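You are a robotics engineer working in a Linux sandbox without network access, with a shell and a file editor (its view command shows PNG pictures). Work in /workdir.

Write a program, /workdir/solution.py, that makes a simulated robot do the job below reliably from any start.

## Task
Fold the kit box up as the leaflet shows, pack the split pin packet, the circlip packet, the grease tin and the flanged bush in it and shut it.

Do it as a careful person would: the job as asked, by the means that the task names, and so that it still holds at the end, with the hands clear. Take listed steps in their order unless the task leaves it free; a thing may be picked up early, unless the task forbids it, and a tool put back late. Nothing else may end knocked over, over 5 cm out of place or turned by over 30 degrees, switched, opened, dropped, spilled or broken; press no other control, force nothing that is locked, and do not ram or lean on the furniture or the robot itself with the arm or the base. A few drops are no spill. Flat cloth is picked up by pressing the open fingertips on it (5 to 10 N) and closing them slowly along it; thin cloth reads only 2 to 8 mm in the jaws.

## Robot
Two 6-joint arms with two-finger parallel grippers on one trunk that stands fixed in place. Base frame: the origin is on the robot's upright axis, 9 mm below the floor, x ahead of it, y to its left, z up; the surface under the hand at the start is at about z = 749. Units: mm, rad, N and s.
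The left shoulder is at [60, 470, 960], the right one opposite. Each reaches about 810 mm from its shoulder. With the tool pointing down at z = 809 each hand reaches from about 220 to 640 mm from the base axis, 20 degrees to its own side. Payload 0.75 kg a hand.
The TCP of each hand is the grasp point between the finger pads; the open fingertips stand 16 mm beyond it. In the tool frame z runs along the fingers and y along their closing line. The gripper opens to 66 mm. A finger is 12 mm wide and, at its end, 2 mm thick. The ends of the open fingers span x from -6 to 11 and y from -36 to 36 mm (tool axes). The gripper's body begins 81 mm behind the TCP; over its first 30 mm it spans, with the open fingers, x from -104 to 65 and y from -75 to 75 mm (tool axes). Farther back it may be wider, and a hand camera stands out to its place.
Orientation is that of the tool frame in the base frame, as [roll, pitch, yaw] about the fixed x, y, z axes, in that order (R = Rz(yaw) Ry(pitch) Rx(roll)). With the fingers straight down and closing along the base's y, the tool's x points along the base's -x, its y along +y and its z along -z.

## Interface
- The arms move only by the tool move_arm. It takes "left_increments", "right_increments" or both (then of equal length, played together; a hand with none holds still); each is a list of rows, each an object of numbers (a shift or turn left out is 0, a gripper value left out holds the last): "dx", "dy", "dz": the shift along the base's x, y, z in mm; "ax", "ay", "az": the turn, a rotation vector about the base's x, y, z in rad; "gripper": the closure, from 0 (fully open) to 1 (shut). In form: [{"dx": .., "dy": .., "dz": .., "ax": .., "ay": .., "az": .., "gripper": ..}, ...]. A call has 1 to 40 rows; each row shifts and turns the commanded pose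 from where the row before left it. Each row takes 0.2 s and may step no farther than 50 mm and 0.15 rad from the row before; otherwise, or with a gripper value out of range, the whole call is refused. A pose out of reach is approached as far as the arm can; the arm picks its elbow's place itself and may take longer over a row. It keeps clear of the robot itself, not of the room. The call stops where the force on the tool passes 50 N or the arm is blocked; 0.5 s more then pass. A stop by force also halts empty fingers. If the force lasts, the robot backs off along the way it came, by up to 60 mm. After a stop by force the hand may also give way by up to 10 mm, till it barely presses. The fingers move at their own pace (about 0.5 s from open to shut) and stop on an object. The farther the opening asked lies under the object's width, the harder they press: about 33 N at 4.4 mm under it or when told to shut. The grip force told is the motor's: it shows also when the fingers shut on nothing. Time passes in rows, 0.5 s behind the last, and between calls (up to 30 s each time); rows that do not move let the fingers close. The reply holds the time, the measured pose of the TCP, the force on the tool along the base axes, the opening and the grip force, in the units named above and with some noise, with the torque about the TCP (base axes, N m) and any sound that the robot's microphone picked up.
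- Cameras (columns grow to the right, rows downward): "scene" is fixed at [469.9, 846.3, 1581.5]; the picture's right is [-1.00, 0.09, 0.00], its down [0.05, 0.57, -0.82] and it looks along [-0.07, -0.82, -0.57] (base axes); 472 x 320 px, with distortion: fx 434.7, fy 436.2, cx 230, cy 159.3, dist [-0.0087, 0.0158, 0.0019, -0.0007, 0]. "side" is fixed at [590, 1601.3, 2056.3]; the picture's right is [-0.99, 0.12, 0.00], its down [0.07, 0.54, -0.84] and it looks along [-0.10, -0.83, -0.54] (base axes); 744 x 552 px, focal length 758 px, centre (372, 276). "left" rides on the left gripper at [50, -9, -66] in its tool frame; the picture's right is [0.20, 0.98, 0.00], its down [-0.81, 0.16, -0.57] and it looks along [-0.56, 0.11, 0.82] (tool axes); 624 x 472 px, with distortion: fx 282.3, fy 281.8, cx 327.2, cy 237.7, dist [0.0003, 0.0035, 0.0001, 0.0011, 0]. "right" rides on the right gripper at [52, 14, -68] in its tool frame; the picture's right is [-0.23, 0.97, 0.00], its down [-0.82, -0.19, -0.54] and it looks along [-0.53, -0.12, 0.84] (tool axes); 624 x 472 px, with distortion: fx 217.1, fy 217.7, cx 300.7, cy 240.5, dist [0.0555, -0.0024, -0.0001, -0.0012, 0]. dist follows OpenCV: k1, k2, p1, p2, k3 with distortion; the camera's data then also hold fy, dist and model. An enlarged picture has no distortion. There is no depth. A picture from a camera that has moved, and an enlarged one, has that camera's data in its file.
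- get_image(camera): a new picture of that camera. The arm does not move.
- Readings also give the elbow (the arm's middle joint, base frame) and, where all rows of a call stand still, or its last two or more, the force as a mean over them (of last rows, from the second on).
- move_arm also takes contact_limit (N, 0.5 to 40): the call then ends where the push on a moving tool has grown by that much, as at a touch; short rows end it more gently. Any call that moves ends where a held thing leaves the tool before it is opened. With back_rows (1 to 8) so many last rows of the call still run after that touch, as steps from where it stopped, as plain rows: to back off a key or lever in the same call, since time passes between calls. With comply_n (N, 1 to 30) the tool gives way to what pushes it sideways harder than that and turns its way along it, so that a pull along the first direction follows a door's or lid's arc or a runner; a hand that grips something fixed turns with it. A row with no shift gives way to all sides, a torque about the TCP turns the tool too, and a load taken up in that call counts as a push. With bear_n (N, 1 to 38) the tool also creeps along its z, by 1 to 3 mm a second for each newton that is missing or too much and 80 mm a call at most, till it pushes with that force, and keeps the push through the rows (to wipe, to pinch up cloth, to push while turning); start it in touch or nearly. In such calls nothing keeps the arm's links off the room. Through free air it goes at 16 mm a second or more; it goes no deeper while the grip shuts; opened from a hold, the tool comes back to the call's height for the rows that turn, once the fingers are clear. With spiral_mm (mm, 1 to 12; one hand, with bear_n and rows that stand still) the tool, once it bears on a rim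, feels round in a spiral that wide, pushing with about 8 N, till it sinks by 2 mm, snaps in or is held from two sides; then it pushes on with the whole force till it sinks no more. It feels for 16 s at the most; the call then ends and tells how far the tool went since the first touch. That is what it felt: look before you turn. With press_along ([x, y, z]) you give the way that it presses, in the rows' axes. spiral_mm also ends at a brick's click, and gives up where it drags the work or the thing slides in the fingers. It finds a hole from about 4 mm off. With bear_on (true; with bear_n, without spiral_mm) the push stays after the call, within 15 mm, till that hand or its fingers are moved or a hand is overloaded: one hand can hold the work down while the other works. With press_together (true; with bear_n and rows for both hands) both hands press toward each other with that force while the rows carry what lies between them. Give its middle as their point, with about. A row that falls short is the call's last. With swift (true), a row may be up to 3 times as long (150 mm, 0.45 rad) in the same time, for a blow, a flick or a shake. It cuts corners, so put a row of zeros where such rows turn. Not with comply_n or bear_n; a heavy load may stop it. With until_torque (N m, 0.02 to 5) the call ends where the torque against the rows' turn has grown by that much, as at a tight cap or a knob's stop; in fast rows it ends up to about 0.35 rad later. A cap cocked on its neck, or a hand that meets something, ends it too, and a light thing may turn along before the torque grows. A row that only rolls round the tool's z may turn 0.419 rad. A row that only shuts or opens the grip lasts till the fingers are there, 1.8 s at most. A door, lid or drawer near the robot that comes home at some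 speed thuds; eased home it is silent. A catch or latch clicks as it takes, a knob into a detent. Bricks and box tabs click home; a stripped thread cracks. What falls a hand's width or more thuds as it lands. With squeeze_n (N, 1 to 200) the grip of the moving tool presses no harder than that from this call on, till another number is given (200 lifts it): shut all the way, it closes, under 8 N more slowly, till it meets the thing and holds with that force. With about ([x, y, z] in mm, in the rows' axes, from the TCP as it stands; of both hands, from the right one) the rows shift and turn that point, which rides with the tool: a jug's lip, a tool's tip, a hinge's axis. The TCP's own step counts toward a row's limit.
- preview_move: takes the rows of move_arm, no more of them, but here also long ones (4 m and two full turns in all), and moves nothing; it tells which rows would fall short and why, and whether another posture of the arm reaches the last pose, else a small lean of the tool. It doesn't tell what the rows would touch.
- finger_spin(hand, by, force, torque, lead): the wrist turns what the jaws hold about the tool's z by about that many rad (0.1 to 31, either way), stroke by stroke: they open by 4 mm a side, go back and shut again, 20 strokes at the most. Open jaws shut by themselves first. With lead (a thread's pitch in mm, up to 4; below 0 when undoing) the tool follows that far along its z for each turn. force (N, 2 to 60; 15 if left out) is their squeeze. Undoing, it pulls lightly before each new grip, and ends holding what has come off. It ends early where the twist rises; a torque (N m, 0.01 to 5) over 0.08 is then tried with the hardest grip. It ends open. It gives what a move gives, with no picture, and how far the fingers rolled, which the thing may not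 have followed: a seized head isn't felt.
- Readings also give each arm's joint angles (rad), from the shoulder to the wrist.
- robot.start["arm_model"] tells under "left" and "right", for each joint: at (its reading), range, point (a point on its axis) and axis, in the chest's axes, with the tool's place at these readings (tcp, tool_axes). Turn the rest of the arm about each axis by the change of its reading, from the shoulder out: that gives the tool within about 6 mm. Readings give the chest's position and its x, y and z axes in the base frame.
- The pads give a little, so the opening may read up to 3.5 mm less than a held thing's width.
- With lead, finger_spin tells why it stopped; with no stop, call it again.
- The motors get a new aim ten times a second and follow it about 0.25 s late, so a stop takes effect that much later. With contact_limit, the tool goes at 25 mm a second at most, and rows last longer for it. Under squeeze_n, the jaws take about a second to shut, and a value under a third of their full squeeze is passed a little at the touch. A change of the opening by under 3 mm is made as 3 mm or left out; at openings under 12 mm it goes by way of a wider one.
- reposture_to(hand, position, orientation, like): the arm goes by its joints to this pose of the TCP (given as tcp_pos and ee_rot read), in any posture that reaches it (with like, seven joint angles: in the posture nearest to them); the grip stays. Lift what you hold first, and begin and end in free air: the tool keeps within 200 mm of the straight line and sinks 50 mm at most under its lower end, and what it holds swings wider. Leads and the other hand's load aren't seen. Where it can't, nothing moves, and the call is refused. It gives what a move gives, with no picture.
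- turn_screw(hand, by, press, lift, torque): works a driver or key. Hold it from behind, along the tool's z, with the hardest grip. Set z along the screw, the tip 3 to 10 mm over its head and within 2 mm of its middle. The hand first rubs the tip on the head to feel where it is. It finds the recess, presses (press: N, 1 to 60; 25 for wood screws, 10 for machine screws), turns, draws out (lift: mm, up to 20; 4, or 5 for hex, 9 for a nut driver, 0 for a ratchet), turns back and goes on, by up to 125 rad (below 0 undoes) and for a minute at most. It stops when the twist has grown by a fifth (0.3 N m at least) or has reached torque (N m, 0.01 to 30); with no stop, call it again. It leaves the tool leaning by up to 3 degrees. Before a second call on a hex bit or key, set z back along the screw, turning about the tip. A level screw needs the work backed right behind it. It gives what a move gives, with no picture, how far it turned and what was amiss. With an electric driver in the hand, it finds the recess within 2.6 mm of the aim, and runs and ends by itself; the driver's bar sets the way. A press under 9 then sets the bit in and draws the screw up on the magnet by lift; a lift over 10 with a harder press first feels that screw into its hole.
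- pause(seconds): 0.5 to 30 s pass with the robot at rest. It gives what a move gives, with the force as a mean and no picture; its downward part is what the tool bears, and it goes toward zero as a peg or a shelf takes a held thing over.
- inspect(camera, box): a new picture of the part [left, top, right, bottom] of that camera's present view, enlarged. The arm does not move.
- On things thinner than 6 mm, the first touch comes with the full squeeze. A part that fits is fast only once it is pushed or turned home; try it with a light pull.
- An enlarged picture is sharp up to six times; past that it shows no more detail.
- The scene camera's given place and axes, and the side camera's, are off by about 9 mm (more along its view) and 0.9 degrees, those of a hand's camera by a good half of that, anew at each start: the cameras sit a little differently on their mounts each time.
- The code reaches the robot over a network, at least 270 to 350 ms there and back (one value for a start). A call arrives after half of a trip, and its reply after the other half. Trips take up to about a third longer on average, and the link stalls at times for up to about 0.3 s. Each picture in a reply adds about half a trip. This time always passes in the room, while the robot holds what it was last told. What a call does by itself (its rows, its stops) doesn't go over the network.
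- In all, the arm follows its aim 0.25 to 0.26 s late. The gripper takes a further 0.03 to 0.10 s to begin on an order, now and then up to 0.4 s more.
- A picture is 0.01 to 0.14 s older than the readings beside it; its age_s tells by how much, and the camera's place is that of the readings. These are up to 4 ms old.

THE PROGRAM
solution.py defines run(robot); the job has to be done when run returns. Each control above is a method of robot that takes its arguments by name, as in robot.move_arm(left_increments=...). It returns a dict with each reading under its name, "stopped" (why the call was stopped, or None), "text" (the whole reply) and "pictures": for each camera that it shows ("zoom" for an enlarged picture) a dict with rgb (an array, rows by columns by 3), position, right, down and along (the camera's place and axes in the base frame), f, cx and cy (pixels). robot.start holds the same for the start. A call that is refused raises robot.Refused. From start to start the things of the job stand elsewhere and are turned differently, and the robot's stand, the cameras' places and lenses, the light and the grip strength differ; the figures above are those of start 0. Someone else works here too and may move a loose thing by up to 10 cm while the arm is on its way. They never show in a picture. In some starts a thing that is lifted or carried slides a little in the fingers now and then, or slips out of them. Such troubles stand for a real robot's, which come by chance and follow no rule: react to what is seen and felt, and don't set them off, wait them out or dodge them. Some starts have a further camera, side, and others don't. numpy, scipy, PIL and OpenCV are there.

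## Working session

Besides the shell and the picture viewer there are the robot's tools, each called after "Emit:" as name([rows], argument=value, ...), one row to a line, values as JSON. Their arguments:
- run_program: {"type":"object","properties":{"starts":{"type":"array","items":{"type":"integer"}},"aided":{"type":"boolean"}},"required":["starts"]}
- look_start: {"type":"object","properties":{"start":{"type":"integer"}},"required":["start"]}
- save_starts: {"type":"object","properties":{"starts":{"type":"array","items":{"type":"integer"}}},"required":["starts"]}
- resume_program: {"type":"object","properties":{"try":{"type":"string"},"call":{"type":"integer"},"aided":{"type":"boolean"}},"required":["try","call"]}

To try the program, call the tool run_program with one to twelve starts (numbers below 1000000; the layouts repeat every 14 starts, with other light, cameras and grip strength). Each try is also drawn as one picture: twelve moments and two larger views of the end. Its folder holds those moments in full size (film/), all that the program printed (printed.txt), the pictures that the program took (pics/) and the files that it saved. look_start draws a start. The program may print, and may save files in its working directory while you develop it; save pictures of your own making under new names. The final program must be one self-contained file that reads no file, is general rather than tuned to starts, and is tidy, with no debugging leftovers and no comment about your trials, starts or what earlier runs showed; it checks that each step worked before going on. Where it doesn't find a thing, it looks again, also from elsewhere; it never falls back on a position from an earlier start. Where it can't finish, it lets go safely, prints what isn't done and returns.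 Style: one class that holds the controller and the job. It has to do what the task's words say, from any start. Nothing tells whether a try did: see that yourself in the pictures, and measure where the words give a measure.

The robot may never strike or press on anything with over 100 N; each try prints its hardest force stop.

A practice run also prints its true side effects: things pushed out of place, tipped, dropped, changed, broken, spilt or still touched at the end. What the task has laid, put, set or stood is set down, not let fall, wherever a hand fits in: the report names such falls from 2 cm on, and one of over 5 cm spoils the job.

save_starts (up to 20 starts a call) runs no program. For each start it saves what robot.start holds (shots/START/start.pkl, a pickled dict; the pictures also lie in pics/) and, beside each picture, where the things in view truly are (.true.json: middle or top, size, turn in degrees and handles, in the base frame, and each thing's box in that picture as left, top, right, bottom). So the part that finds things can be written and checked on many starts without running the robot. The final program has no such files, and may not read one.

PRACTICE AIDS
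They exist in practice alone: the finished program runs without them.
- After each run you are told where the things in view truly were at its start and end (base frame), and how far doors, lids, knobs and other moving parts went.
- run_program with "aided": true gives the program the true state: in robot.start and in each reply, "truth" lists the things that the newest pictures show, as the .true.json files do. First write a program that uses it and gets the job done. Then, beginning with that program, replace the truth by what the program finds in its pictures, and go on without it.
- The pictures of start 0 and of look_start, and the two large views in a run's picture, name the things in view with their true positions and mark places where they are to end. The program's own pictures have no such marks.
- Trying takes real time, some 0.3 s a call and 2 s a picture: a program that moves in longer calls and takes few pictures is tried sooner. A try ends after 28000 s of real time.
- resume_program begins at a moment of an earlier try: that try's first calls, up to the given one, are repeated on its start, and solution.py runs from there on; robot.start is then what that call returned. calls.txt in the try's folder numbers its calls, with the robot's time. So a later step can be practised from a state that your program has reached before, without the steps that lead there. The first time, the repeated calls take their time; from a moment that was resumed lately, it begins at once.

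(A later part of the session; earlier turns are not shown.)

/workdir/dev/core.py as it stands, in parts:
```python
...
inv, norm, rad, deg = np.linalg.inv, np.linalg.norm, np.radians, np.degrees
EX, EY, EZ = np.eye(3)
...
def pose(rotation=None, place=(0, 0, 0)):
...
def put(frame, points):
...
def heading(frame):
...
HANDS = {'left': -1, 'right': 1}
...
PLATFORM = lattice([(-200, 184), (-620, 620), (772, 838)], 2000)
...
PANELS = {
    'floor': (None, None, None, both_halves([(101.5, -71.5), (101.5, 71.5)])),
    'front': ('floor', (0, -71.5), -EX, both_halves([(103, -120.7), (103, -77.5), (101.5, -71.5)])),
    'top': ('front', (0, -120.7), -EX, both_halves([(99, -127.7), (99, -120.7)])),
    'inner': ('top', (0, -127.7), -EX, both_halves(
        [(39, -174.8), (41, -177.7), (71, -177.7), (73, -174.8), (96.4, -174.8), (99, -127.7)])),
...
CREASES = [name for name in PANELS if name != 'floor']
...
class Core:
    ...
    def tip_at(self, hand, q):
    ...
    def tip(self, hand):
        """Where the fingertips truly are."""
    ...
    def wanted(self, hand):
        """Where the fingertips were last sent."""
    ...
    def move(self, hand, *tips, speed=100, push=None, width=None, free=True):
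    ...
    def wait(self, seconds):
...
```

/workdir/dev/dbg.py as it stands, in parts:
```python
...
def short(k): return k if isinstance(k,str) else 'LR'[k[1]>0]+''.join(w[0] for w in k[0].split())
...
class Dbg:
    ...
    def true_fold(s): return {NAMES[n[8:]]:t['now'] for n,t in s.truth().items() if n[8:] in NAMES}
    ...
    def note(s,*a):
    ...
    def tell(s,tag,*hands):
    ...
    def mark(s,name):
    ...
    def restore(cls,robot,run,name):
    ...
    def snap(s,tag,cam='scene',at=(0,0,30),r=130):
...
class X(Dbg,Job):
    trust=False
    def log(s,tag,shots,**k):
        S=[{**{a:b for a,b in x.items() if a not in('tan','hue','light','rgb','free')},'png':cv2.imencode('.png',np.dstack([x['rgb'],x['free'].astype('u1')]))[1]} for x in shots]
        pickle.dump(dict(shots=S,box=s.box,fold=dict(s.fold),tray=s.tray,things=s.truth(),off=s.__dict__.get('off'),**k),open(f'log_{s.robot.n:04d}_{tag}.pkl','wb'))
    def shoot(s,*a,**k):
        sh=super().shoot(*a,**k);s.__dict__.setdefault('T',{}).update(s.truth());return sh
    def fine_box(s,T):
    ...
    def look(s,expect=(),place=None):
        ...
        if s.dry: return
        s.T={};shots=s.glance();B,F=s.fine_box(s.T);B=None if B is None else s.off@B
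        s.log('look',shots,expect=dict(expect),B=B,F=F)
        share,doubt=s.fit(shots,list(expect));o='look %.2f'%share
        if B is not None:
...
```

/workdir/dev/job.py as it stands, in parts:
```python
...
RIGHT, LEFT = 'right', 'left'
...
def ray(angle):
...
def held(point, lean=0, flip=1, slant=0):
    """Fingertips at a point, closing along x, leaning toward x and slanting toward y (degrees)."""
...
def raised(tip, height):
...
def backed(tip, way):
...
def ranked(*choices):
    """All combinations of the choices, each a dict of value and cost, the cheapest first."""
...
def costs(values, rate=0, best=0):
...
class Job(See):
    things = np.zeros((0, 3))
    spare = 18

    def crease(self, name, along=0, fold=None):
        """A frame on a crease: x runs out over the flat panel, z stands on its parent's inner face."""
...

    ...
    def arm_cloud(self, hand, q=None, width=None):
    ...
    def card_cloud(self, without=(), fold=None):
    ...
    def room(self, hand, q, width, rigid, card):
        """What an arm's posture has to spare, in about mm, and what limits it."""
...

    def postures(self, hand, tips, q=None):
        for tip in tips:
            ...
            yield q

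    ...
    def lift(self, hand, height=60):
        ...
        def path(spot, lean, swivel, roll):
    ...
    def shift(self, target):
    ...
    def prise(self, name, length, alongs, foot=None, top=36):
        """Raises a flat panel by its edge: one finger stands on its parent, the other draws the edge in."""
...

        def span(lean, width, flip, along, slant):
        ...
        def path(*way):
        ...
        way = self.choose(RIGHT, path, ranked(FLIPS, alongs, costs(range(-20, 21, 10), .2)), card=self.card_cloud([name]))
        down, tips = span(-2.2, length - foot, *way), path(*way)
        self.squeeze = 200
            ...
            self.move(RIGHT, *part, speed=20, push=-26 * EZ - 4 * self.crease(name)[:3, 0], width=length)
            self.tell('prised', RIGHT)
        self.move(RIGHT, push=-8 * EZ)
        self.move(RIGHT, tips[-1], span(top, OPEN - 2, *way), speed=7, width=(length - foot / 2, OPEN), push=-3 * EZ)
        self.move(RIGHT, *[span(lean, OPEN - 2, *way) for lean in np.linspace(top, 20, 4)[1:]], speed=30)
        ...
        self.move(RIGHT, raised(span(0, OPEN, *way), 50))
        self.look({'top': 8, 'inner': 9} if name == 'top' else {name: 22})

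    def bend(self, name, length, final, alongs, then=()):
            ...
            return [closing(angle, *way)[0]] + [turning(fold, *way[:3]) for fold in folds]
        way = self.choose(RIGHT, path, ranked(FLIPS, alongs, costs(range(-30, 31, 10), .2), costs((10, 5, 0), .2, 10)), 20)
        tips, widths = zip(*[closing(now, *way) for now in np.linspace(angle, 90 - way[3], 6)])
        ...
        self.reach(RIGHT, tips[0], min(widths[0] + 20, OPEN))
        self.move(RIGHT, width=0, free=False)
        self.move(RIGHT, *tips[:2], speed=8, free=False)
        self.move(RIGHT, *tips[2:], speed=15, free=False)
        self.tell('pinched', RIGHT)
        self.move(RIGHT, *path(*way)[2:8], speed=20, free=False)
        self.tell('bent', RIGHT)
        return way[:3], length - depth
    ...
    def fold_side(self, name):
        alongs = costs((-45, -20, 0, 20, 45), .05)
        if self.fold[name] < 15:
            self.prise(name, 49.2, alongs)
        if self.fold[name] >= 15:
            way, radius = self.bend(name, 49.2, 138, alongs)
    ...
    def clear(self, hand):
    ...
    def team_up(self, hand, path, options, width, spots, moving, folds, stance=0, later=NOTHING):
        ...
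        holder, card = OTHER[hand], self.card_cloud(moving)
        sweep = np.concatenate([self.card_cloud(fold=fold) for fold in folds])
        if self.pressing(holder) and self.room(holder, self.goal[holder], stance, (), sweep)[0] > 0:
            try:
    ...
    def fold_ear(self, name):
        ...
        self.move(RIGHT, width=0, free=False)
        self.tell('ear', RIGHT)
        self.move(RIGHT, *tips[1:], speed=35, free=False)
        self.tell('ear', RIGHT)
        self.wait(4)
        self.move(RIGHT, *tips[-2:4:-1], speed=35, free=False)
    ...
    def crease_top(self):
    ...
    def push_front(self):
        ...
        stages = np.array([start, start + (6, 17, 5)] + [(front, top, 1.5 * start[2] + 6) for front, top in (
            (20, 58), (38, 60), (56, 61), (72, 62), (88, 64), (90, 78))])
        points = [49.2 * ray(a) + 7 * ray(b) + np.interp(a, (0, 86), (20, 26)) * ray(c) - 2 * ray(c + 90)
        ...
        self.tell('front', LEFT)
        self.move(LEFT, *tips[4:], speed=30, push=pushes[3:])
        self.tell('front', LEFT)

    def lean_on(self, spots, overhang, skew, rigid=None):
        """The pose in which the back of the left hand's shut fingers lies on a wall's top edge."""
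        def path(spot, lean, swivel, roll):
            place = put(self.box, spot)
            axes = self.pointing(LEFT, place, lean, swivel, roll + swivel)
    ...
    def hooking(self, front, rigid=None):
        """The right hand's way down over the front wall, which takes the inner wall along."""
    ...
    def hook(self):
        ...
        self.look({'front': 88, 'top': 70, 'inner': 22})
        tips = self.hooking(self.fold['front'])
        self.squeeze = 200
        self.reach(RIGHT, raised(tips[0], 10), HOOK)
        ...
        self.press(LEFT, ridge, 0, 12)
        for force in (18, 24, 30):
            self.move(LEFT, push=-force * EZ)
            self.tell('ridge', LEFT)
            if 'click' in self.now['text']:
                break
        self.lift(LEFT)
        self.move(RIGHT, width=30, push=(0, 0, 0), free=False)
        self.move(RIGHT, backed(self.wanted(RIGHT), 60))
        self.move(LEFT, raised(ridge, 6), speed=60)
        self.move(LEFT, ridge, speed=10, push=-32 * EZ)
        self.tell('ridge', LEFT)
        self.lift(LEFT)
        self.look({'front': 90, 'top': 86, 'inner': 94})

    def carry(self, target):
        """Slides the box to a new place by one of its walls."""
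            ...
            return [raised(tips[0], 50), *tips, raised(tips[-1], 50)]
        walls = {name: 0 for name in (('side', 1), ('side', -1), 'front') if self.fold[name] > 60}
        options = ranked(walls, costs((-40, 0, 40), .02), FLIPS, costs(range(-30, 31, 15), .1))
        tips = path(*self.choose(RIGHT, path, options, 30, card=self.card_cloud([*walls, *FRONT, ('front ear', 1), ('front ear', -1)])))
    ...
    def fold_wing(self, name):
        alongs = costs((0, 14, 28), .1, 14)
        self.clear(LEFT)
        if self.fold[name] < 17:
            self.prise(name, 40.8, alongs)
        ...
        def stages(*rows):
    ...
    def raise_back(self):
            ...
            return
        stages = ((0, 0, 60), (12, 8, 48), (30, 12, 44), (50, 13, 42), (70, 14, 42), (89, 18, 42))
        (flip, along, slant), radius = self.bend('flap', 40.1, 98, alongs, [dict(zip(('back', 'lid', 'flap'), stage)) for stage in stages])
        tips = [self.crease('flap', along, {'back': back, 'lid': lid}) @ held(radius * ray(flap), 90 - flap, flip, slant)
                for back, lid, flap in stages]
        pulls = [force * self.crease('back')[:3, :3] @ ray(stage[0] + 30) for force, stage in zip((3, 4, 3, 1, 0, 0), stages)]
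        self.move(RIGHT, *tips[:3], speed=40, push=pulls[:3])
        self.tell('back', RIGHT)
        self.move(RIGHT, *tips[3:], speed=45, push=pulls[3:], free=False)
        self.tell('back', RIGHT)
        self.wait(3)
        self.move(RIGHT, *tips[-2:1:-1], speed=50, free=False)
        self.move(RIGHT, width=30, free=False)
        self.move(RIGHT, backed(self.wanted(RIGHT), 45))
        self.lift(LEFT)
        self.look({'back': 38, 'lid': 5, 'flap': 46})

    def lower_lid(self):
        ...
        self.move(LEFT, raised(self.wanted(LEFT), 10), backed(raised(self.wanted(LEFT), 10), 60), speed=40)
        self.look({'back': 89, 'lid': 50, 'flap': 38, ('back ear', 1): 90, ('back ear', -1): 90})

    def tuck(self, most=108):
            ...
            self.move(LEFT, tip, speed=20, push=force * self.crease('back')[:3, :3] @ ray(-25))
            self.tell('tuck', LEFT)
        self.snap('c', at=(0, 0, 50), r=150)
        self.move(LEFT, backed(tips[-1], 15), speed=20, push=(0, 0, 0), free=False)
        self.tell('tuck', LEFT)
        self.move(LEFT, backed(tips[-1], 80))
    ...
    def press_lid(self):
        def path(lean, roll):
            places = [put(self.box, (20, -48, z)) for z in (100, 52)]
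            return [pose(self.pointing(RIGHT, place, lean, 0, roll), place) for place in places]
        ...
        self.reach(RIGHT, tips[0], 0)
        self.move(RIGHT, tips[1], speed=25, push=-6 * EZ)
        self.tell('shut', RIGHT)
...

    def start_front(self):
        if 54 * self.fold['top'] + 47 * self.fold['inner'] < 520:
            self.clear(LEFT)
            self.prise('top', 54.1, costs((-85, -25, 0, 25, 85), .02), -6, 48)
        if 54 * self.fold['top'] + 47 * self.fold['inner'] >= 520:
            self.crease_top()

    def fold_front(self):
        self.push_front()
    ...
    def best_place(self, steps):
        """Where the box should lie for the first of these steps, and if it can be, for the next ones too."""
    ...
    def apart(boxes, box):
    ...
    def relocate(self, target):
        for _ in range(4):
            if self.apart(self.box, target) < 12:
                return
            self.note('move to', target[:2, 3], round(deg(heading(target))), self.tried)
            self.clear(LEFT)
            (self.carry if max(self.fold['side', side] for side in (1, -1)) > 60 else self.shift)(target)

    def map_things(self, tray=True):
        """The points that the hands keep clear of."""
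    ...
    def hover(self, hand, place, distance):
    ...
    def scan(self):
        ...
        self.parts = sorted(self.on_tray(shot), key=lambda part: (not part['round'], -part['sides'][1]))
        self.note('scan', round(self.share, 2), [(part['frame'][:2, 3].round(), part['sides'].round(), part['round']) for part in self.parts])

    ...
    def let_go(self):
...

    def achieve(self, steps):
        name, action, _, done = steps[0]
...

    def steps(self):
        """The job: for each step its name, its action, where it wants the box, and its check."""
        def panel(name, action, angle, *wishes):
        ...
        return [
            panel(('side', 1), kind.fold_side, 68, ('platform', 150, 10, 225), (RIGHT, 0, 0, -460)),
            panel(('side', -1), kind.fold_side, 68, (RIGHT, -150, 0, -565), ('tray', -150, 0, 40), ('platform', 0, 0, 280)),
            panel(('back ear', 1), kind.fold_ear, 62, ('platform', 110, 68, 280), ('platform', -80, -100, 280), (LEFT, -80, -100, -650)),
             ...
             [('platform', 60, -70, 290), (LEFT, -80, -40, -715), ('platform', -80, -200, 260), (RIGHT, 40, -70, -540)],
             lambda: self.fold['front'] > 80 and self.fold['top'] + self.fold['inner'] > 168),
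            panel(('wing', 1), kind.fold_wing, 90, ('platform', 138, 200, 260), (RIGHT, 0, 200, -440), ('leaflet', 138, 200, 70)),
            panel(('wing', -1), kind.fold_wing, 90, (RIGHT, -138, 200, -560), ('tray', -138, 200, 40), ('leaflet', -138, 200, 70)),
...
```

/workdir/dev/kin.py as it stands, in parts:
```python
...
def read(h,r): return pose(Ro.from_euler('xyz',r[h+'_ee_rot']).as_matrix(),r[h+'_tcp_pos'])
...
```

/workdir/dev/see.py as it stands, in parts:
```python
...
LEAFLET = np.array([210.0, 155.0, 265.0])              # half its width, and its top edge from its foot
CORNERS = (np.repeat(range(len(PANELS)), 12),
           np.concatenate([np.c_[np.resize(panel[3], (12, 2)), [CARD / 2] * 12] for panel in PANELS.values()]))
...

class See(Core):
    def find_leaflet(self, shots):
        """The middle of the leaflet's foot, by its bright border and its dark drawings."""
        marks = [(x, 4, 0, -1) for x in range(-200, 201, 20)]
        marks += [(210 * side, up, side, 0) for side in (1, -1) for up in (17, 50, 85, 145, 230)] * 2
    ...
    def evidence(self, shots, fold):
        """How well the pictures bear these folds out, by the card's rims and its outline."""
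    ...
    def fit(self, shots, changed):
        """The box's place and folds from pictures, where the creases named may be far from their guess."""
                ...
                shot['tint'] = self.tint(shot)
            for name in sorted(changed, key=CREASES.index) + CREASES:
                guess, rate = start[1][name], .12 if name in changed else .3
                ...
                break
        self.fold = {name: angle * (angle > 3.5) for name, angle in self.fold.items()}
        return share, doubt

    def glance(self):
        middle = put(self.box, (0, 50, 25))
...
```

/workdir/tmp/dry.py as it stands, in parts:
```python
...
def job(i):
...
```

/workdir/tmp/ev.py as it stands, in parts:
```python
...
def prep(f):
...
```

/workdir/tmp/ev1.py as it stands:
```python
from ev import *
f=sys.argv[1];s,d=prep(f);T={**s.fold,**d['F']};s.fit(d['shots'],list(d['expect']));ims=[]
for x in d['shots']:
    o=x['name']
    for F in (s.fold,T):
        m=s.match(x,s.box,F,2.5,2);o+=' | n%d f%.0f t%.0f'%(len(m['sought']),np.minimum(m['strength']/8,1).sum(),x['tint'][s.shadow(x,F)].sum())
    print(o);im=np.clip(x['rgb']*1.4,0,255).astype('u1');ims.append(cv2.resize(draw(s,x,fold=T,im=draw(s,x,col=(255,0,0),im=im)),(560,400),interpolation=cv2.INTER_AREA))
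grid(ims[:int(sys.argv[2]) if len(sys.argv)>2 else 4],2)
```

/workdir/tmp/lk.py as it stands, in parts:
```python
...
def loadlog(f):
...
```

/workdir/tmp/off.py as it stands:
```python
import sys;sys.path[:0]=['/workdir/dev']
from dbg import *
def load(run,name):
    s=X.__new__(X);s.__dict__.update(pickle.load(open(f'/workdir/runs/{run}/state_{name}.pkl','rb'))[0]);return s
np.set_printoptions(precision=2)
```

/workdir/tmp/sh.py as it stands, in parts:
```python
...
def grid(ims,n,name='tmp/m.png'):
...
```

```bash
cd /workdir; cat > tmp/mon.py <<'E'
from sh import *
import inspect
def panel_room(s,h,q,w,fold=None):
    out=[]
    for n in CREASES:
        c=s.card_cloud([k for k in PANELS if k!=n],fold)
        if len(c):
            r=s.room(h,q,w,(),c)
            if r[1]=='card': out.append((round(r[0]-3),short(n)))
    return min(out,default=(99,''))
def monitor(s):
    base=s.play
    def play(tracks,free=True):
        for h,tr in tracks.items():
            r=min((*panel_room(s,h,q,w),k) for k,(q,p,w) in enumerate(tr))
            if r[0]<6: print(h[0],[f.function for f in inspect.stack()[2:4]],r,len(tr))
        base(tracks,free)
    s.play=play
if __name__=='__main__':
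    s=load('075_start117','10');s.dry=True;monitor(s);P=lambda x,y,a:pose(rz(rad(a)),(x,y,s.box[2,3]))
    s.carry(P(326,-140,-150));s.raise_back();s.fold.update(back=20,lid=10,flap=49);print('--')
    s.clear(L);s.carry(P(314,-104,-155));print('--');s.raise_back()
E
python3 tmp/mon.py
```

```text
r ['carry', '<module>'] (0, 'Ls', 0) 3
r ['carry', '<module>'] (-5, 'top', 8) 12
r ['carry', '<module>'] (4, 'front', 0) 3
l ['reach', 'press'] (3, 'Ls', 5) 6
l ['press', 'hold_wall'] (-2, 'Ls', 2) 4
r ['bend', 'raise_back'] (-2, 'flap', 0) 3
r ['bend', 'raise_back'] (-1, 'flap', 0) 7
r ['bend', 'raise_back'] (3, 'flap', 0) 11
l ['lift', 'raise_back'] (-1, 'Ls', 0) 3
--
r ['carry', '<module>'] (0, 'Ls', 0) 3
r ['carry', '<module>'] (-4, 'Ls', 2) 5
--
l ['reach', 'press'] (2, 'Ls', 5) 6
l ['press', 'hold_wall'] (-1, 'Ls', 1) 4
r ['bend', 'raise_back'] (-3, 'flap', 0) 3
r ['bend', 'raise_back'] (-3, 'flap', 0) 5
r ['bend', 'raise_back'] (0, 'flap', 0) 7
r ['raise_back', '<module>'] (-11, 'flap', 9) 33
l ['lift', 'raise_back'] (-1, 'Ls', 0) 3
```

```bash
cd /workdir; python3 - <<'E'
import sys;sys.path[:0]=['tmp']
from ev import *
ims=[]
for n in (624,645,658,687):
    s,d=prep(f'runs/075_start117/log_{n:04d}_look.pkl');s.fold.update(d['F']);s.fit(d['shots'],[('wing',1)]);print(n,s.fold['wing',1])
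    x=d['shots'][0];ims.append(np.clip(x['rgb'][:,:]*1.7,0,255).astype('u1'))
grid(ims,2)
E
```

```text
624 96.38993100710303
645 75.52520549694788
658 77.00701123190228
687 75.78507191349401
```

View /workdir/tmp/m.png

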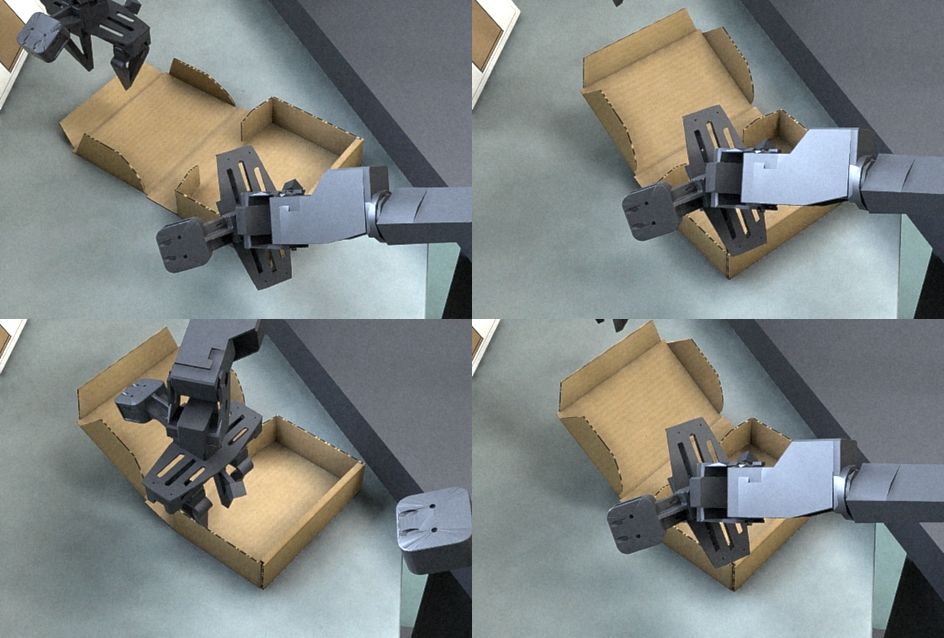

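```bash
cd /workdir; python3 - <<'E'
import sys;sys.path[:0]=['tmp']
from mon import *
from lk import loadlog
s,d=loadlog('runs/075_start117/log_0624_look.pkl');s.fold.update(d['F'])
f=open('runs/075_start117/lag.pkl','rb');FO={632:(0,0,78),633:(0,0,98),634:(20,23,43),635:(77,30,44),637:(22,25,44),638:(20,10,49),639:(20,10,49)}
while 1:
    try: r=pickle.load(f)
    except EOFError: break
    if 605<=r['n']<=642:
        fo=dict(zip(('back','lid','flap'),FO.get(r['n'],(0,0,28))));W=s.card_cloud([k for k in PANELS if k!=('wing',1)],fo);A=s.arm_cloud(r['h'],r['q'],20)
        T=inv(s.box)@s.tip_at(r['h'],r['q']);print(r['n'],r['h'][0],r['q'],T[:3,3].round(),T[:3,0].round(1),round(norm(A[:,None]-W,axis=2).min()))
E
```

```text
605 l [-0.85  0.91  1.18 -0.93  0.57 -0.2 ] [-94.  -7.  49.] [ 0.9 -0.5 -0. ] 220
606 r [ 0.24  0.42  1.8   0.    0.89 -0.3 ] [ -6. 266.  70.] [ 1. -0. -0.] 97
607 r [ 0.24  0.57  1.83  0.01  0.74 -0.31] [  1. 265.   3.] [ 1. -0. -0.] 44
608 r [ 0.24  0.56  1.83  0.01  0.75 -0.31] [ -1. 265.   6.] [ 1. -0. -0.] 48
609 r [ 0.24  0.56  1.83  0.01  0.75 -0.32] [ -1. 265.   6.] [ 1. -0. -0.] 48
610 r [ 0.24  0.56  1.83  0.01  0.75 -0.32] [ -0. 265.   6.] [ 1. -0. -0.] 47
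611 r [ 0.24  0.57  1.83  0.01  0.74 -0.34] [ -0. 265.   3.] [ 1.  0. -0.] 44
612 r [ 0.24  0.57  1.83  0.02  0.74 -0.34] [ -1. 264.   3.] [ 1.  0. -0.] 45
613 r [ 0.24  0.57  1.83  0.02  0.74 -0.34] [ -1. 264.   3.] [ 1.  0. -0.] 45
614 r [ 0.39  0.54  1.88 -0.41  0.72  0.13] [ -0. 262.  11.] [1. 0. 0.] 43
615 r [ 0.58  0.61  1.87 -0.84  0.91  0.64] [ -0. 255.  19.] [ 1. -0.  0.] 38
616 r [ 0.59  0.62  1.87 -0.88  0.93  0.7 ] [ -1. 259.  20.] [ 1. -0.  0.] 37
617 r [ 0.57  0.61  1.87 -0.9   0.93  0.69] [ -1. 269.  25.] [ 1. -0.  0.] 39
618 r [ 0.43  0.55  1.88 -0.6   0.76  0.34] [ -1. 274.  17.] [ 1. -0.  0.] 44
619 r [ 0.43  0.53  1.88 -0.57  0.78  0.32] [  1. 271.  22.] [ 1. -0.  0.] 48
620 r [ 0.25  0.45  1.83 -0.05  0.84 -0.28] [  1. 267.  52.] [ 1.  0. -0.] 86
625 r [ 0.13  0.4   1.86  0.15  0.94 -0.51] [ 23. 274.  69.] [ 1.  0. -0.] 72
626 r [ 0.13  0.54  1.88  0.18  0.77 -0.55] [ 23. 275.   6.] [ 1. -0. -0.] 40
627 r [ 0.13  0.54  1.88  0.18  0.78 -0.56] [ 25. 276.   6.] [ 1. -0. -0.] 41
628 r [ 0.13  0.54  1.87  0.17  0.79 -0.55] [ 24. 276.   7.] [ 1.  0. -0.] 42
629 r [ 0.13  0.54  1.87  0.18  0.79 -0.56] [ 23. 274.   7.] [ 1. -0. -0.] 42
630 r [ 0.12  0.54  1.87  0.19  0.81 -0.55] [ 22. 274.  12.] [ 1. -0. -0.] 47
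631 r [ 0.14  0.51  1.87  0.18  0.82 -0.53] [ 22. 270.  20.] [ 1. -0. -0.] 54
632 r [ 0.17  0.48  1.9   0.18  0.82 -0.51] [ 22. 258.  27.] [ 1. -0. -0.] 59
633 r [ 0.36  0.44  1.97 -0.27  0.71  0.01] [ 22. 251.  27.] [ 1. -0.  0.] 52
634 r [ 0.34  0.21  1.87  0.02  1.07 -0.2 ] [ 25. 213. 138.] [ 1. -0.  0.] 65
635 r [ 1.23  0.64  1.35 -0.79  1.89  0.77] [ 23.  18. 193.] [ 1. -0.  0.] 69
637 r [ 0.32  0.2   1.88  0.03  1.07 -0.19] [ 28. 217. 138.] [ 1. -0.  0.] 65
638 r [ 0.32  0.2   1.87  0.03  1.06 -0.23] [ 23. 218. 140.] [ 1. -0. -0.] 68
639 r [ 0.32  0.14  1.79  0.02  1.22 -0.22] [ 27. 220. 185.] [ 1. -0.  0.] 92
640 l [-0.85  0.91  1.19 -0.95  0.57 -0.21] [-92.  -7.  49.] [ 0.9 -0.5 -0. ] 219
641 l [-0.85  0.81  1.17 -0.83  0.66 -0.36] [-92.  -7. 109.] [ 0.9 -0.5  0. ] 231
```

```bash
cd /workdir
python3 - <<'E'
s=open('dev/job.py').read()
def rep(a,b,n=1):
    global s
    assert s.count(a)>=1,a
    s=s.replace(a,b) if n==0 else s.replace(a,b,n)
rep("""SLOTS =""","""LOCKED = {'front': 90, 'top': 86, 'inner': 94, ('side', 1): 89, ('side', -1): 89, ('front ear', 1): 90, ('front ear', -1): 90}
SLOTS =""")
rep("    spare = 18\n","    spare, attempt = 18, 0\n")
rep("""    def postures(self""","""    def mind_platform(self, folds):
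        \"\"\"The card's points on its way through these folds, which must stay clear of the robot's platform.\"\"\"
        sweep = np.concatenate([self.card_cloud(fold=fold) for fold in folds])
        gap = sweep[:, 0].min() - PLATFORM[:, 0].max() + 6
        if gap < -4:
            raise RuntimeError('the card would meet the platform')
        self.spare = min(self.spare, gap)
        return sweep

    def check_grip(self, hand, low, high):
        if not self.dry and not low < self.now[hand + '_gripper_width'] < high:
            raise RuntimeError(f'the {hand} hand has no hold')

    def postures(self""")
rep("""        sweep = np.concatenate([self.card_cloud(fold=fold) for fold in folds])
        if self.pressing""","""        sweep = self.mind_platform(folds)
        if self.pressing""")
rep("down, tips = span(-2.2, length - foot, *way), path(*way)","down, tips, raised_by = span((-2.3, -3, -1.6)[self.attempt % 3], length - foot, *way), path(*way), 0")
rep("""            self.tell('prised', RIGHT)
""","""            self.tell('prised', RIGHT)
            raised_by += .5 * (self.dry or self.now['right_grasp_force'] > 2.5)
""")
rep("""        self.look({'top': 8, 'inner': 9} if name == 'top' else {name: 22})
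""","""        self.look({'top': 10 * (raised_by > 0), 'inner': 5 * raised_by} if name == 'top' else {name: 23 * raised_by})
        return raised_by > 0
""")
rep("costs((10, 5, 0), .2, 10)), 20)","costs((10, 5, 0), .2, 10)), 20,\n                          card=self.card_cloud([key for key, panel in PANELS.items() if name in (key, panel[0])]))")
rep("""        self.tell('pinched', RIGHT)
""","""        self.tell('pinched', RIGHT)
        self.check_grip(RIGHT, .9, 9)
""")
rep("""        alongs = costs((-45, -20, 0, 20, 45), .05)
""","""        alongs = costs((-45, -20, 0, 20, 45), .05)
        self.mind_platform([{name: 25}, {name: 138}])
        self.clear(LEFT)
""")
rep("""        self.tell('ear', RIGHT)
        self.move(RIGHT, *tips[1:], speed=35, free=False)
        self.tell('ear', RIGHT)
""","""        self.check_grip(RIGHT, .9, 9)
        self.move(RIGHT, *tips[1:], speed=35, free=False)
        self.tell('ear', RIGHT)
""")
rep("""(20, 58), (38, 60), (56, 61), (72, 62), (88, 64), (90, 78))])""","""(20, 58), (38, 60), (56, 61), (72, 62), (85, 64), (87, 76))])
        stages[1:, 0] = np.maximum(stages[1:, 0], start[0] + 6)""")
rep("""        self.move(LEFT, *tips[4:], speed=30, push=pushes[3:])
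        self.tell('front', LEFT)
""","""        self.move(LEFT, *tips[4:], speed=30, push=pushes[3:])
        self.tell('front', LEFT)
        for _ in range(2):
            if not self.dry and self.box[:3, 1] @ self.now['left_force'] < -11:
                self.move(LEFT, pose(place=-2 * self.box[:3, 1]) @ self.wanted(LEFT))
                self.tell('eased', LEFT)
""")
rep("""        tips = self.hooking(self.fold['front'])
""","""        if self.fold['front'] < 72:
            raise RuntimeError('the front wall is not up')
        tips = self.hooking(min(self.fold['front'], 89))
""")
rep("""        for force in (18, 24, 30):
            self.move(LEFT, push=-force * EZ)
            self.tell('ridge', LEFT)
            if 'click' in self.now['text']:
                break
        self.lift(LEFT)
        self.move(RIGHT, width=30, push=(0, 0, 0), free=False)
        self.move(RIGHT, backed(self.wanted(RIGHT), 60))
        self.move(LEFT, raised(ridge, 6), speed=60)
        self.move(LEFT, ridge, speed=10, push=-32 * EZ)
        self.tell('ridge', LEFT)
        self.lift(LEFT)
        self.look({'front': 90, 'top': 86, 'inner': 94})
""","""        for force in (20, 28):
            self.move(LEFT, push=-force * EZ)
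            self.tell('ridge', LEFT)
        self.move(RIGHT, width=30, push=(0, 0, 0), free=False)
        self.tell('ridge', LEFT)
        self.move(RIGHT, backed(self.wanted(RIGHT), 60))
        self.lift(LEFT)
        self.look(LOCKED)
        if self.fold['front'] > 78:
            self.fold.update(LOCKED)
            self.fast = set(LOCKED)
""")
rep("for name in (('side', 1), ('side', -1), 'front') if self.fold[name] > 60}","for name in (('side', 1), ('side', -1), 'front') if self.fold[name] > 60} or {('wing', 1): 0}")
rep("options = ranked(walls, costs((-40, 0, 40), .02),","options = ranked(walls, costs((0, 30) if ('wing', 1) in walls else (-40, 0, 40), .02),")
rep("""        self.move(RIGHT, width=0, free=False)
        self.move(RIGHT, *tips[2:-1], speed=50""","""        self.move(RIGHT, width=0, free=False)
        self.check_grip(RIGHT, .9, 16)
        self.move(RIGHT, *tips[2:-1], speed=50""")
rep("""        self.clear(LEFT)
        if self.fold[name] < 17:""","""        self.mind_platform([{name: 25}])
        self.clear(LEFT)
        if self.fold[name] < 17:""")
rep("(50, 13, 42), (70, 14, 42), (89, 18, 42))","(50, 12, 42), (68, 12, 42), (85, 14, 42))")
rep("""        tips = [self.crease('flap', along, {'back': back, 'lid': lid}) @ held(radius * ray(flap), 90""","""        tips = [self.crease('flap', along, {'back': back, 'lid': lid}) @ held(radius * ray(flap) + 3 * EX, 90""")
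rep("""        self.move(RIGHT, *tips[:3], speed=40, push=pulls[:3])
        self.tell('back', RIGHT)
        self.move(RIGHT, *tips[3:], speed=45, push=pulls[3:], free=False)
        self.tell('back', RIGHT)
        self.wait(3)
        self.move(RIGHT, *tips[-2:1:-1], speed=50, free=False)
""","""        for tip, pull in zip(tips, pulls):
            self.move(RIGHT, tip, speed=45, push=pull, free=False)
            self.snap('b', at=(0, 120, 60), r=200)
            self.tell('back', RIGHT)
        self.wait(3)
        self.move(RIGHT, *tips[-2:2:-1], speed=50, free=False)
""")
rep("self.look({'back': 38, 'lid': 5, 'flap': 46})","self.look({'back': 40, 'lid': 4, 'flap': 48})")
a=s.index("    def start_front(self):");b=s.index("    def fold_front(self):")
s=s[:a]+"""    def start_front(self):
        self.clear(LEFT)
        if self.prise('top', 54.1, costs((-85, -25, 0, 25, 85), .02), -6, 48) and self.fold['top'] + self.fold['inner'] > 7:
            self.crease_top()

"""+s[b:]
rep("""            if self.apart(self.box, target) < 12:
                return
""","""            gap = self.apart(self.box, target)
            if gap < 12:
                return
""")
rep("""            (self.carry if max(self.fold['side', side] for side in (1, -1)) > 60 else self.shift)(target)
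""","""            if max(self.fold['side', 1], self.fold['side', -1], self.fold['wing', 1]) > 60:
                self.carry(target)
            else:
                self.shift(target)
                if self.apart(self.box, target) > max(.6 * gap, 25):
                    self.fold_wing(('wing', 1))
""")
a=s.index("    def achieve(self");b=s.index("    def steps(self):")
s=s[:a]+'''    def review(self):
        """Takes the hands away and sees anew how the box stands."""
        self.let_go()
        self.map_things()
        self.look()
        for hand in HANDS:
            self.clear(hand)
        shots = self.glance() + [self.hover(RIGHT, put(self.box, (0, 60, 30)), 240)]
        self.refit(shots)

    def work(self):
        """Goes on with the first step that is not done, and returns the names of those left."""
        steps, tries, upset = self.steps(), [], False
        while True:
            try:
                if upset:
                    self.review()
                left = [step for step in steps if not step[3]()]
                if not left or tries.count(left[0][0]) == 4:
                    return [step[0] for step in left]
                name, action = left[0][:2]
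                self.attempt, upset = tries.count(name), False
                tries.append(name)
                self.begin(steps.index(left[0]), name)
                if action is type(self).pack and not self.parts:
                    self.scan()
                self.relocate(self.best_place(left))
                action(self)
                self.map_things()
            except (RuntimeError, self.robot.Refused) as error:
                print(f'{tries[-1]}: {error}')
                if upset:
                    return [step[0] for step in steps if not step[3]()]
                upset = True

'''+s[b:]
rep("('platform', 150, 10, 225), (RIGHT, 0, 0, -460)),","('platform', 150, 10, 225), ('platform', 146, -128, 190), (RIGHT, 0, 0, -500)),")
rep("('tray', -150, 0, 40), ('platform', 0, 0, 280)),","('tray', -150, 0, 40), ('platform', 110, -128, 190)),")
rep("lambda: self.fold['front'] > 80 and self.fold['top'] + self.fold['inner'] > 168),","lambda: 'front' in self.fast),")
rep("kind.fold_wing, 90,","kind.fold_wing, 87,",0)
rep("""        self.note('scan', round""","""        if not self.parts:
            raise RuntimeError('no part is to be seen')
        self.note('scan', round""")
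rep("""        self.clear(LEFT)
        self.lower_lid()""","""        if not self.dry and not self.attempt:
            self.log('full', [self.hover(RIGHT, put(self.box, (0, 0, 0)), 230)])
        self.clear(LEFT)
        self.lower_lid()""")
rep("""        self.look({'back': 89, 'lid': 50, 'flap': 38, ('back ear', 1): 90, ('back ear', -1): 90})
""","""        self.look({'back': 89, 'lid': 50, 'flap': 42, ('back ear', 1): 90, ('back ear', -1): 90})
        if self.fold['back'] + self.fold['lid'] < 125:
            raise RuntimeError('the lid did not come along')
""")
rep("""            self.tell('tuck', LEFT)
        self.snap""","""            self.tell('tuck', LEFT)
            if norm((self.tip(LEFT) - tip)[:3, 3]) > 22:
                raise RuntimeError('the lid is stuck')
        self.snap""")
rep("for z in (100, 52)]","for z in (100, 54)]")
rep("self.move(RIGHT, tips[1], speed=25, push=-6 * EZ)","self.move(RIGHT, tips[1], speed=25, push=-4 * EZ)")
open('dev/job.py','w').write(s)
s=open('dev/see.py').read()
rep("class See(Core):\n","class See(Core):\n    fast = ()\n\n")
rep("            for name in sorted(changed, key=CREASES.index) + CREASES:","            for name in sorted(changed, key=CREASES.index) + [name for name in CREASES if name not in self.fast]:")
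rep("{name: angle * (angle > 3.5) for name, angle in self.fold.items()}","{name: start[1][name] if name in self.fast else angle * (angle > 3.5) for name, angle in self.fold.items()}")
rep("    def glance(self):",'''    def refit(self, shots):
        """As fit, for a box that may have sprung into any of its usual shapes."""
        self.fit(shots, ())
        for names, shapes in SHAPES.items():
            if names[0] not in self.fast:
                self.fold = max([self.fold] + [{**self.fold, **dict(zip(names, shape))} for shape in shapes],
                                key=lambda fold: self.evidence(shots, fold))
                self.fit(shots, names)

    def glance(self):''')
rep("CORNERS =","""SHAPES = {('front', 'top', 'inner'): ((0, 0, 0), (0, 30, 8), (25, 45, 10), (52, 50, 15), (52, 60, 50), (52, 45, 105), (90, 86, 94)),
          ('back', 'lid', 'flap'): ((0, 0, 0), (0, 0, 45), (20, 10, 48), (40, 6, 48), (40, 25, 55), (5, 25, 55), (45, 45, 55),
                                    (89, 75, 95), (89, 91, 86))}
CORNERS =""")
open('dev/see.py','w').write(s)
s=open('dev/dbg.py').read()
a=s.index("        share,doubt=s.fit(shots,list(expect))")
s=s[:a]+'''        share,doubt=s.fit(shots,list(expect));s.judge('look %.2f'%share,B,F)
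    def glance(s): s.T={};return super().glance()
    def refit(s,shots):
        B,F=s.fine_box(s.T);B=None if B is None else s.off@B
        s.log('review',shots,expect={},B=B,F=F);super().refit(shots);s.judge('review',B,F)
    def judge(s,o,B,F):
        if B is not None:
            d=inv(B)@s.box
            if s.apart(B,s.box)>5:
                o+=' BADPOSE %s %.1f'%(d[:2,3],deg(heading(d)))
                if not s.trust: s.box=B
        for k,v in F.items():
            if abs(v-s.fold[k])>6 and k not in s.fast:
                o+=' BAD %s %.0f/%.0f'%(short(k),s.fold[k],v)
                if not s.trust: s.fold[k]=v
        s.robot.last=dict(s.robot.last,truth=list(s.T.values()));s.tell(o)
    def begin(s,k,name):
        print('STEP',k,name,'t=%.0f'%s.now['t'],'call',s.robot.n,flush=True)
        pickle.dump(({k:v for k,v in s.__dict__.items() if k!='robot'},s.robot.n),open(f'state_{s.robot.n}.pkl','wb'))
        if k>=s.__dict__.get('last',99): raise SystemError('enough')
    def go(s):
        left=s.work()
        if left: print('FAILED',left[0]);return
        for h in HANDS: s.clear(h)
        s.mark('end');s.look();print('DONE',{short(k):round(v) for k,v in s.true_fold().items()})
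R,L='right','left'
'''
s=s.replace("s.T={};shots=s.glance()","shots=s.glance()").replace("trust=False","trust=True")
open('dev/dbg.py','w').write(s)
E
time timeout 570 python3 tmp/dry.py | sed 's/\[[^]]*\]//g'
```

```text
0 (269,-138,-136): ->(362,-260,-100) rs18 ls17 ->(374,-236,-105) rbe9 lbe6 rfe17 ->(326,-200,-160)!6 lfe8 cfw6 ->(386,-188,-130) lfw9 rw12 ->(314,-140,-140) lw11 rbw16 pp9r pp15r ->(326,-128,-135) pp7l ->(338,-140,-140) pp6r sl18 47s
1 (300,-205,-140): ->(350,-272,-105) rs10 ls18 ->(374,-236,-130) rbe18 lbe18 ->(398,-248,-120) rfe17 ->(338,-224,-150) lfe7 ->(350,-236,-150) cfw12 ->(374,-248,-135) lfw8 rw12 lw13 ->(326,-200,-135) rbw15 pp9r pp18r ->(350,-212,-135) pp9r pp4r sl17 32s
2 (290,-85,-145): ->(386,-212,-140) rs14 ls14 rbe18 lbe18 rfe9 lfe6 cfw8 ->(386,-200,-155) lfw6 rw17 lw12 ->(326,-140,-150) rbw17 ->(314,-116,-150) pp0l pp11l ->(314,-116,-160) pp8l pp2l sl18 27s
3 (308,-150,-95): ->(374,-224,-100) rs17 ls17 rbe7 ->(386,-224,-135) lbe17 rfe5 ->(374,-212,-150) lfe8 ->(374,-224,-145) cfw11 ->(398,-176,-165) lfw1 rw18 lw17 ->(362,-128,-145) rbw15 pp17r pp13r ->(338,-116,-145) pp3l ->(326,-104,-150) pp6l sl18 54s
4 (301,-158,-121): ->(374,-212,-110) rs18 ls17 rbe13 lbe9 rfe6 ->(362,-212,-165) lfe18 cfw7 ->(386,-188,-155) lfw5 rw16 lw10 ->(326,-140,-150) rbw16 ->(314,-116,-150) pp0l pp10l pp2l ->(314,-116,-160) pp7r sl18 37s
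5 (402,-77,-121): ->(374,-212,-120) rs12 ls17 rbe18 lbe15 rfe7 ->(374,-212,-150) lfe9 cfw12 ->(374,-116,-160) lfw7 rw17 lw16 ->(374,-116,-145) rbw17 ->(362,-92,-145) pp0l pp11l pp8l pp5l sl18 29s
6 (302,-199,-142): ->(362,-272,-105)!7 rs18 ls18 ->(386,-236,-120) rbe17 lbe17 rfe7 ->(434,-260,-125) lfe8 cfw9 ->(398,-236,-120) lfw8 ->(314,-200,-130) rw15 lw13 rbw16 pp17r pp12r pp7r pp7r sl13 27s
7 (355,-266,-106): rs13 ls8 ->(374,-236,-105) rbe7 lbe2 rfe10 ->(350,-296,-145) lfe10 cfw5 ->(374,-260,-125) lfw3 rw11 lw9 ->(314,-224,-125) rbw13 pp18r pp18r pp3o4 FAIL no hand can take the part to the box 41s
8 (341,-181,-128): ->(374,-212,-120) rs12 ls17 rbe18 lbe16 rfe8 ->(374,-212,-150) lfe9 cfw12 ->(374,-212,-155) lfw6 rw18 lw13 ->(326,-140,-150) rbw17 pp13r pp6l ->(350,-128,-150) pp9l ->(338,-116,-155) pp7r sl18 21s
9 (357,-153,-129): ->(374,-212,-110) rs17 ls17 rbe14 lbe9 rfe13 ->(338,-176,-150) lfe4 ->(374,-176,-155) cfw13 ->(374,-140,-155) lfw7 rw15 lw14 ->(362,-128,-145) rbw14 ->(350,-104,-145) pp5l pp9l pp3o4 FAIL no hand can take the part to the box 41s
10 (372,-288,-97): rs18 ls18 ->(386,-236,-120) rbe16 lbe16 rfe9 ->(374,-260,-145) lfe6 cfw7 ->(386,-236,-130) lfw6 ->(326,-212,-130) rw14 lw14 rbw12 pp13r pp18r ->(338,-212,-130) pp9r ->(362,-224,-130) pp7r sl13 37s
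11 (343,-208,-101): rs11 ->(338,-248,-85) ls18 ->(350,-224,-115) rbe6 lbe8 ->(338,-200,-85) rfe4 ->(338,-272,-165) lfe8 ->(338,-284,-165) cfw7 lfw FAIL the hands have no room 41s
12 (314,-124,-106): ->(362,-164,-100) rs15 ls14 rbe13 ->(386,-212,-145)!3 lbe18 rfe8 lfe8 cfw10 ->(386,-188,-160) lfw1 rw17 lw15 ->(326,-140,-150) rbw15 pp10r pp6l ->(314,-116,-150) pp5l ->(302,-92,-150) pp1l sl18 36s
13 (362,-285,-101): rs17 ls17 ->(374,-236,-100) rbe5 ->(374,-260,-110) lbe6 rfe7 ->(362,-308,-140) lfe8 cfw6 ->(374,-272,-120) lfw1 rw12 lw11 ->(314,-236,-120) rbw9 pp18r pp18r pp4r pp7r ->(326,-236,-135) sl13 56s
real	4m51.644s
user	8m41.980s
sys	0m7.278s
```

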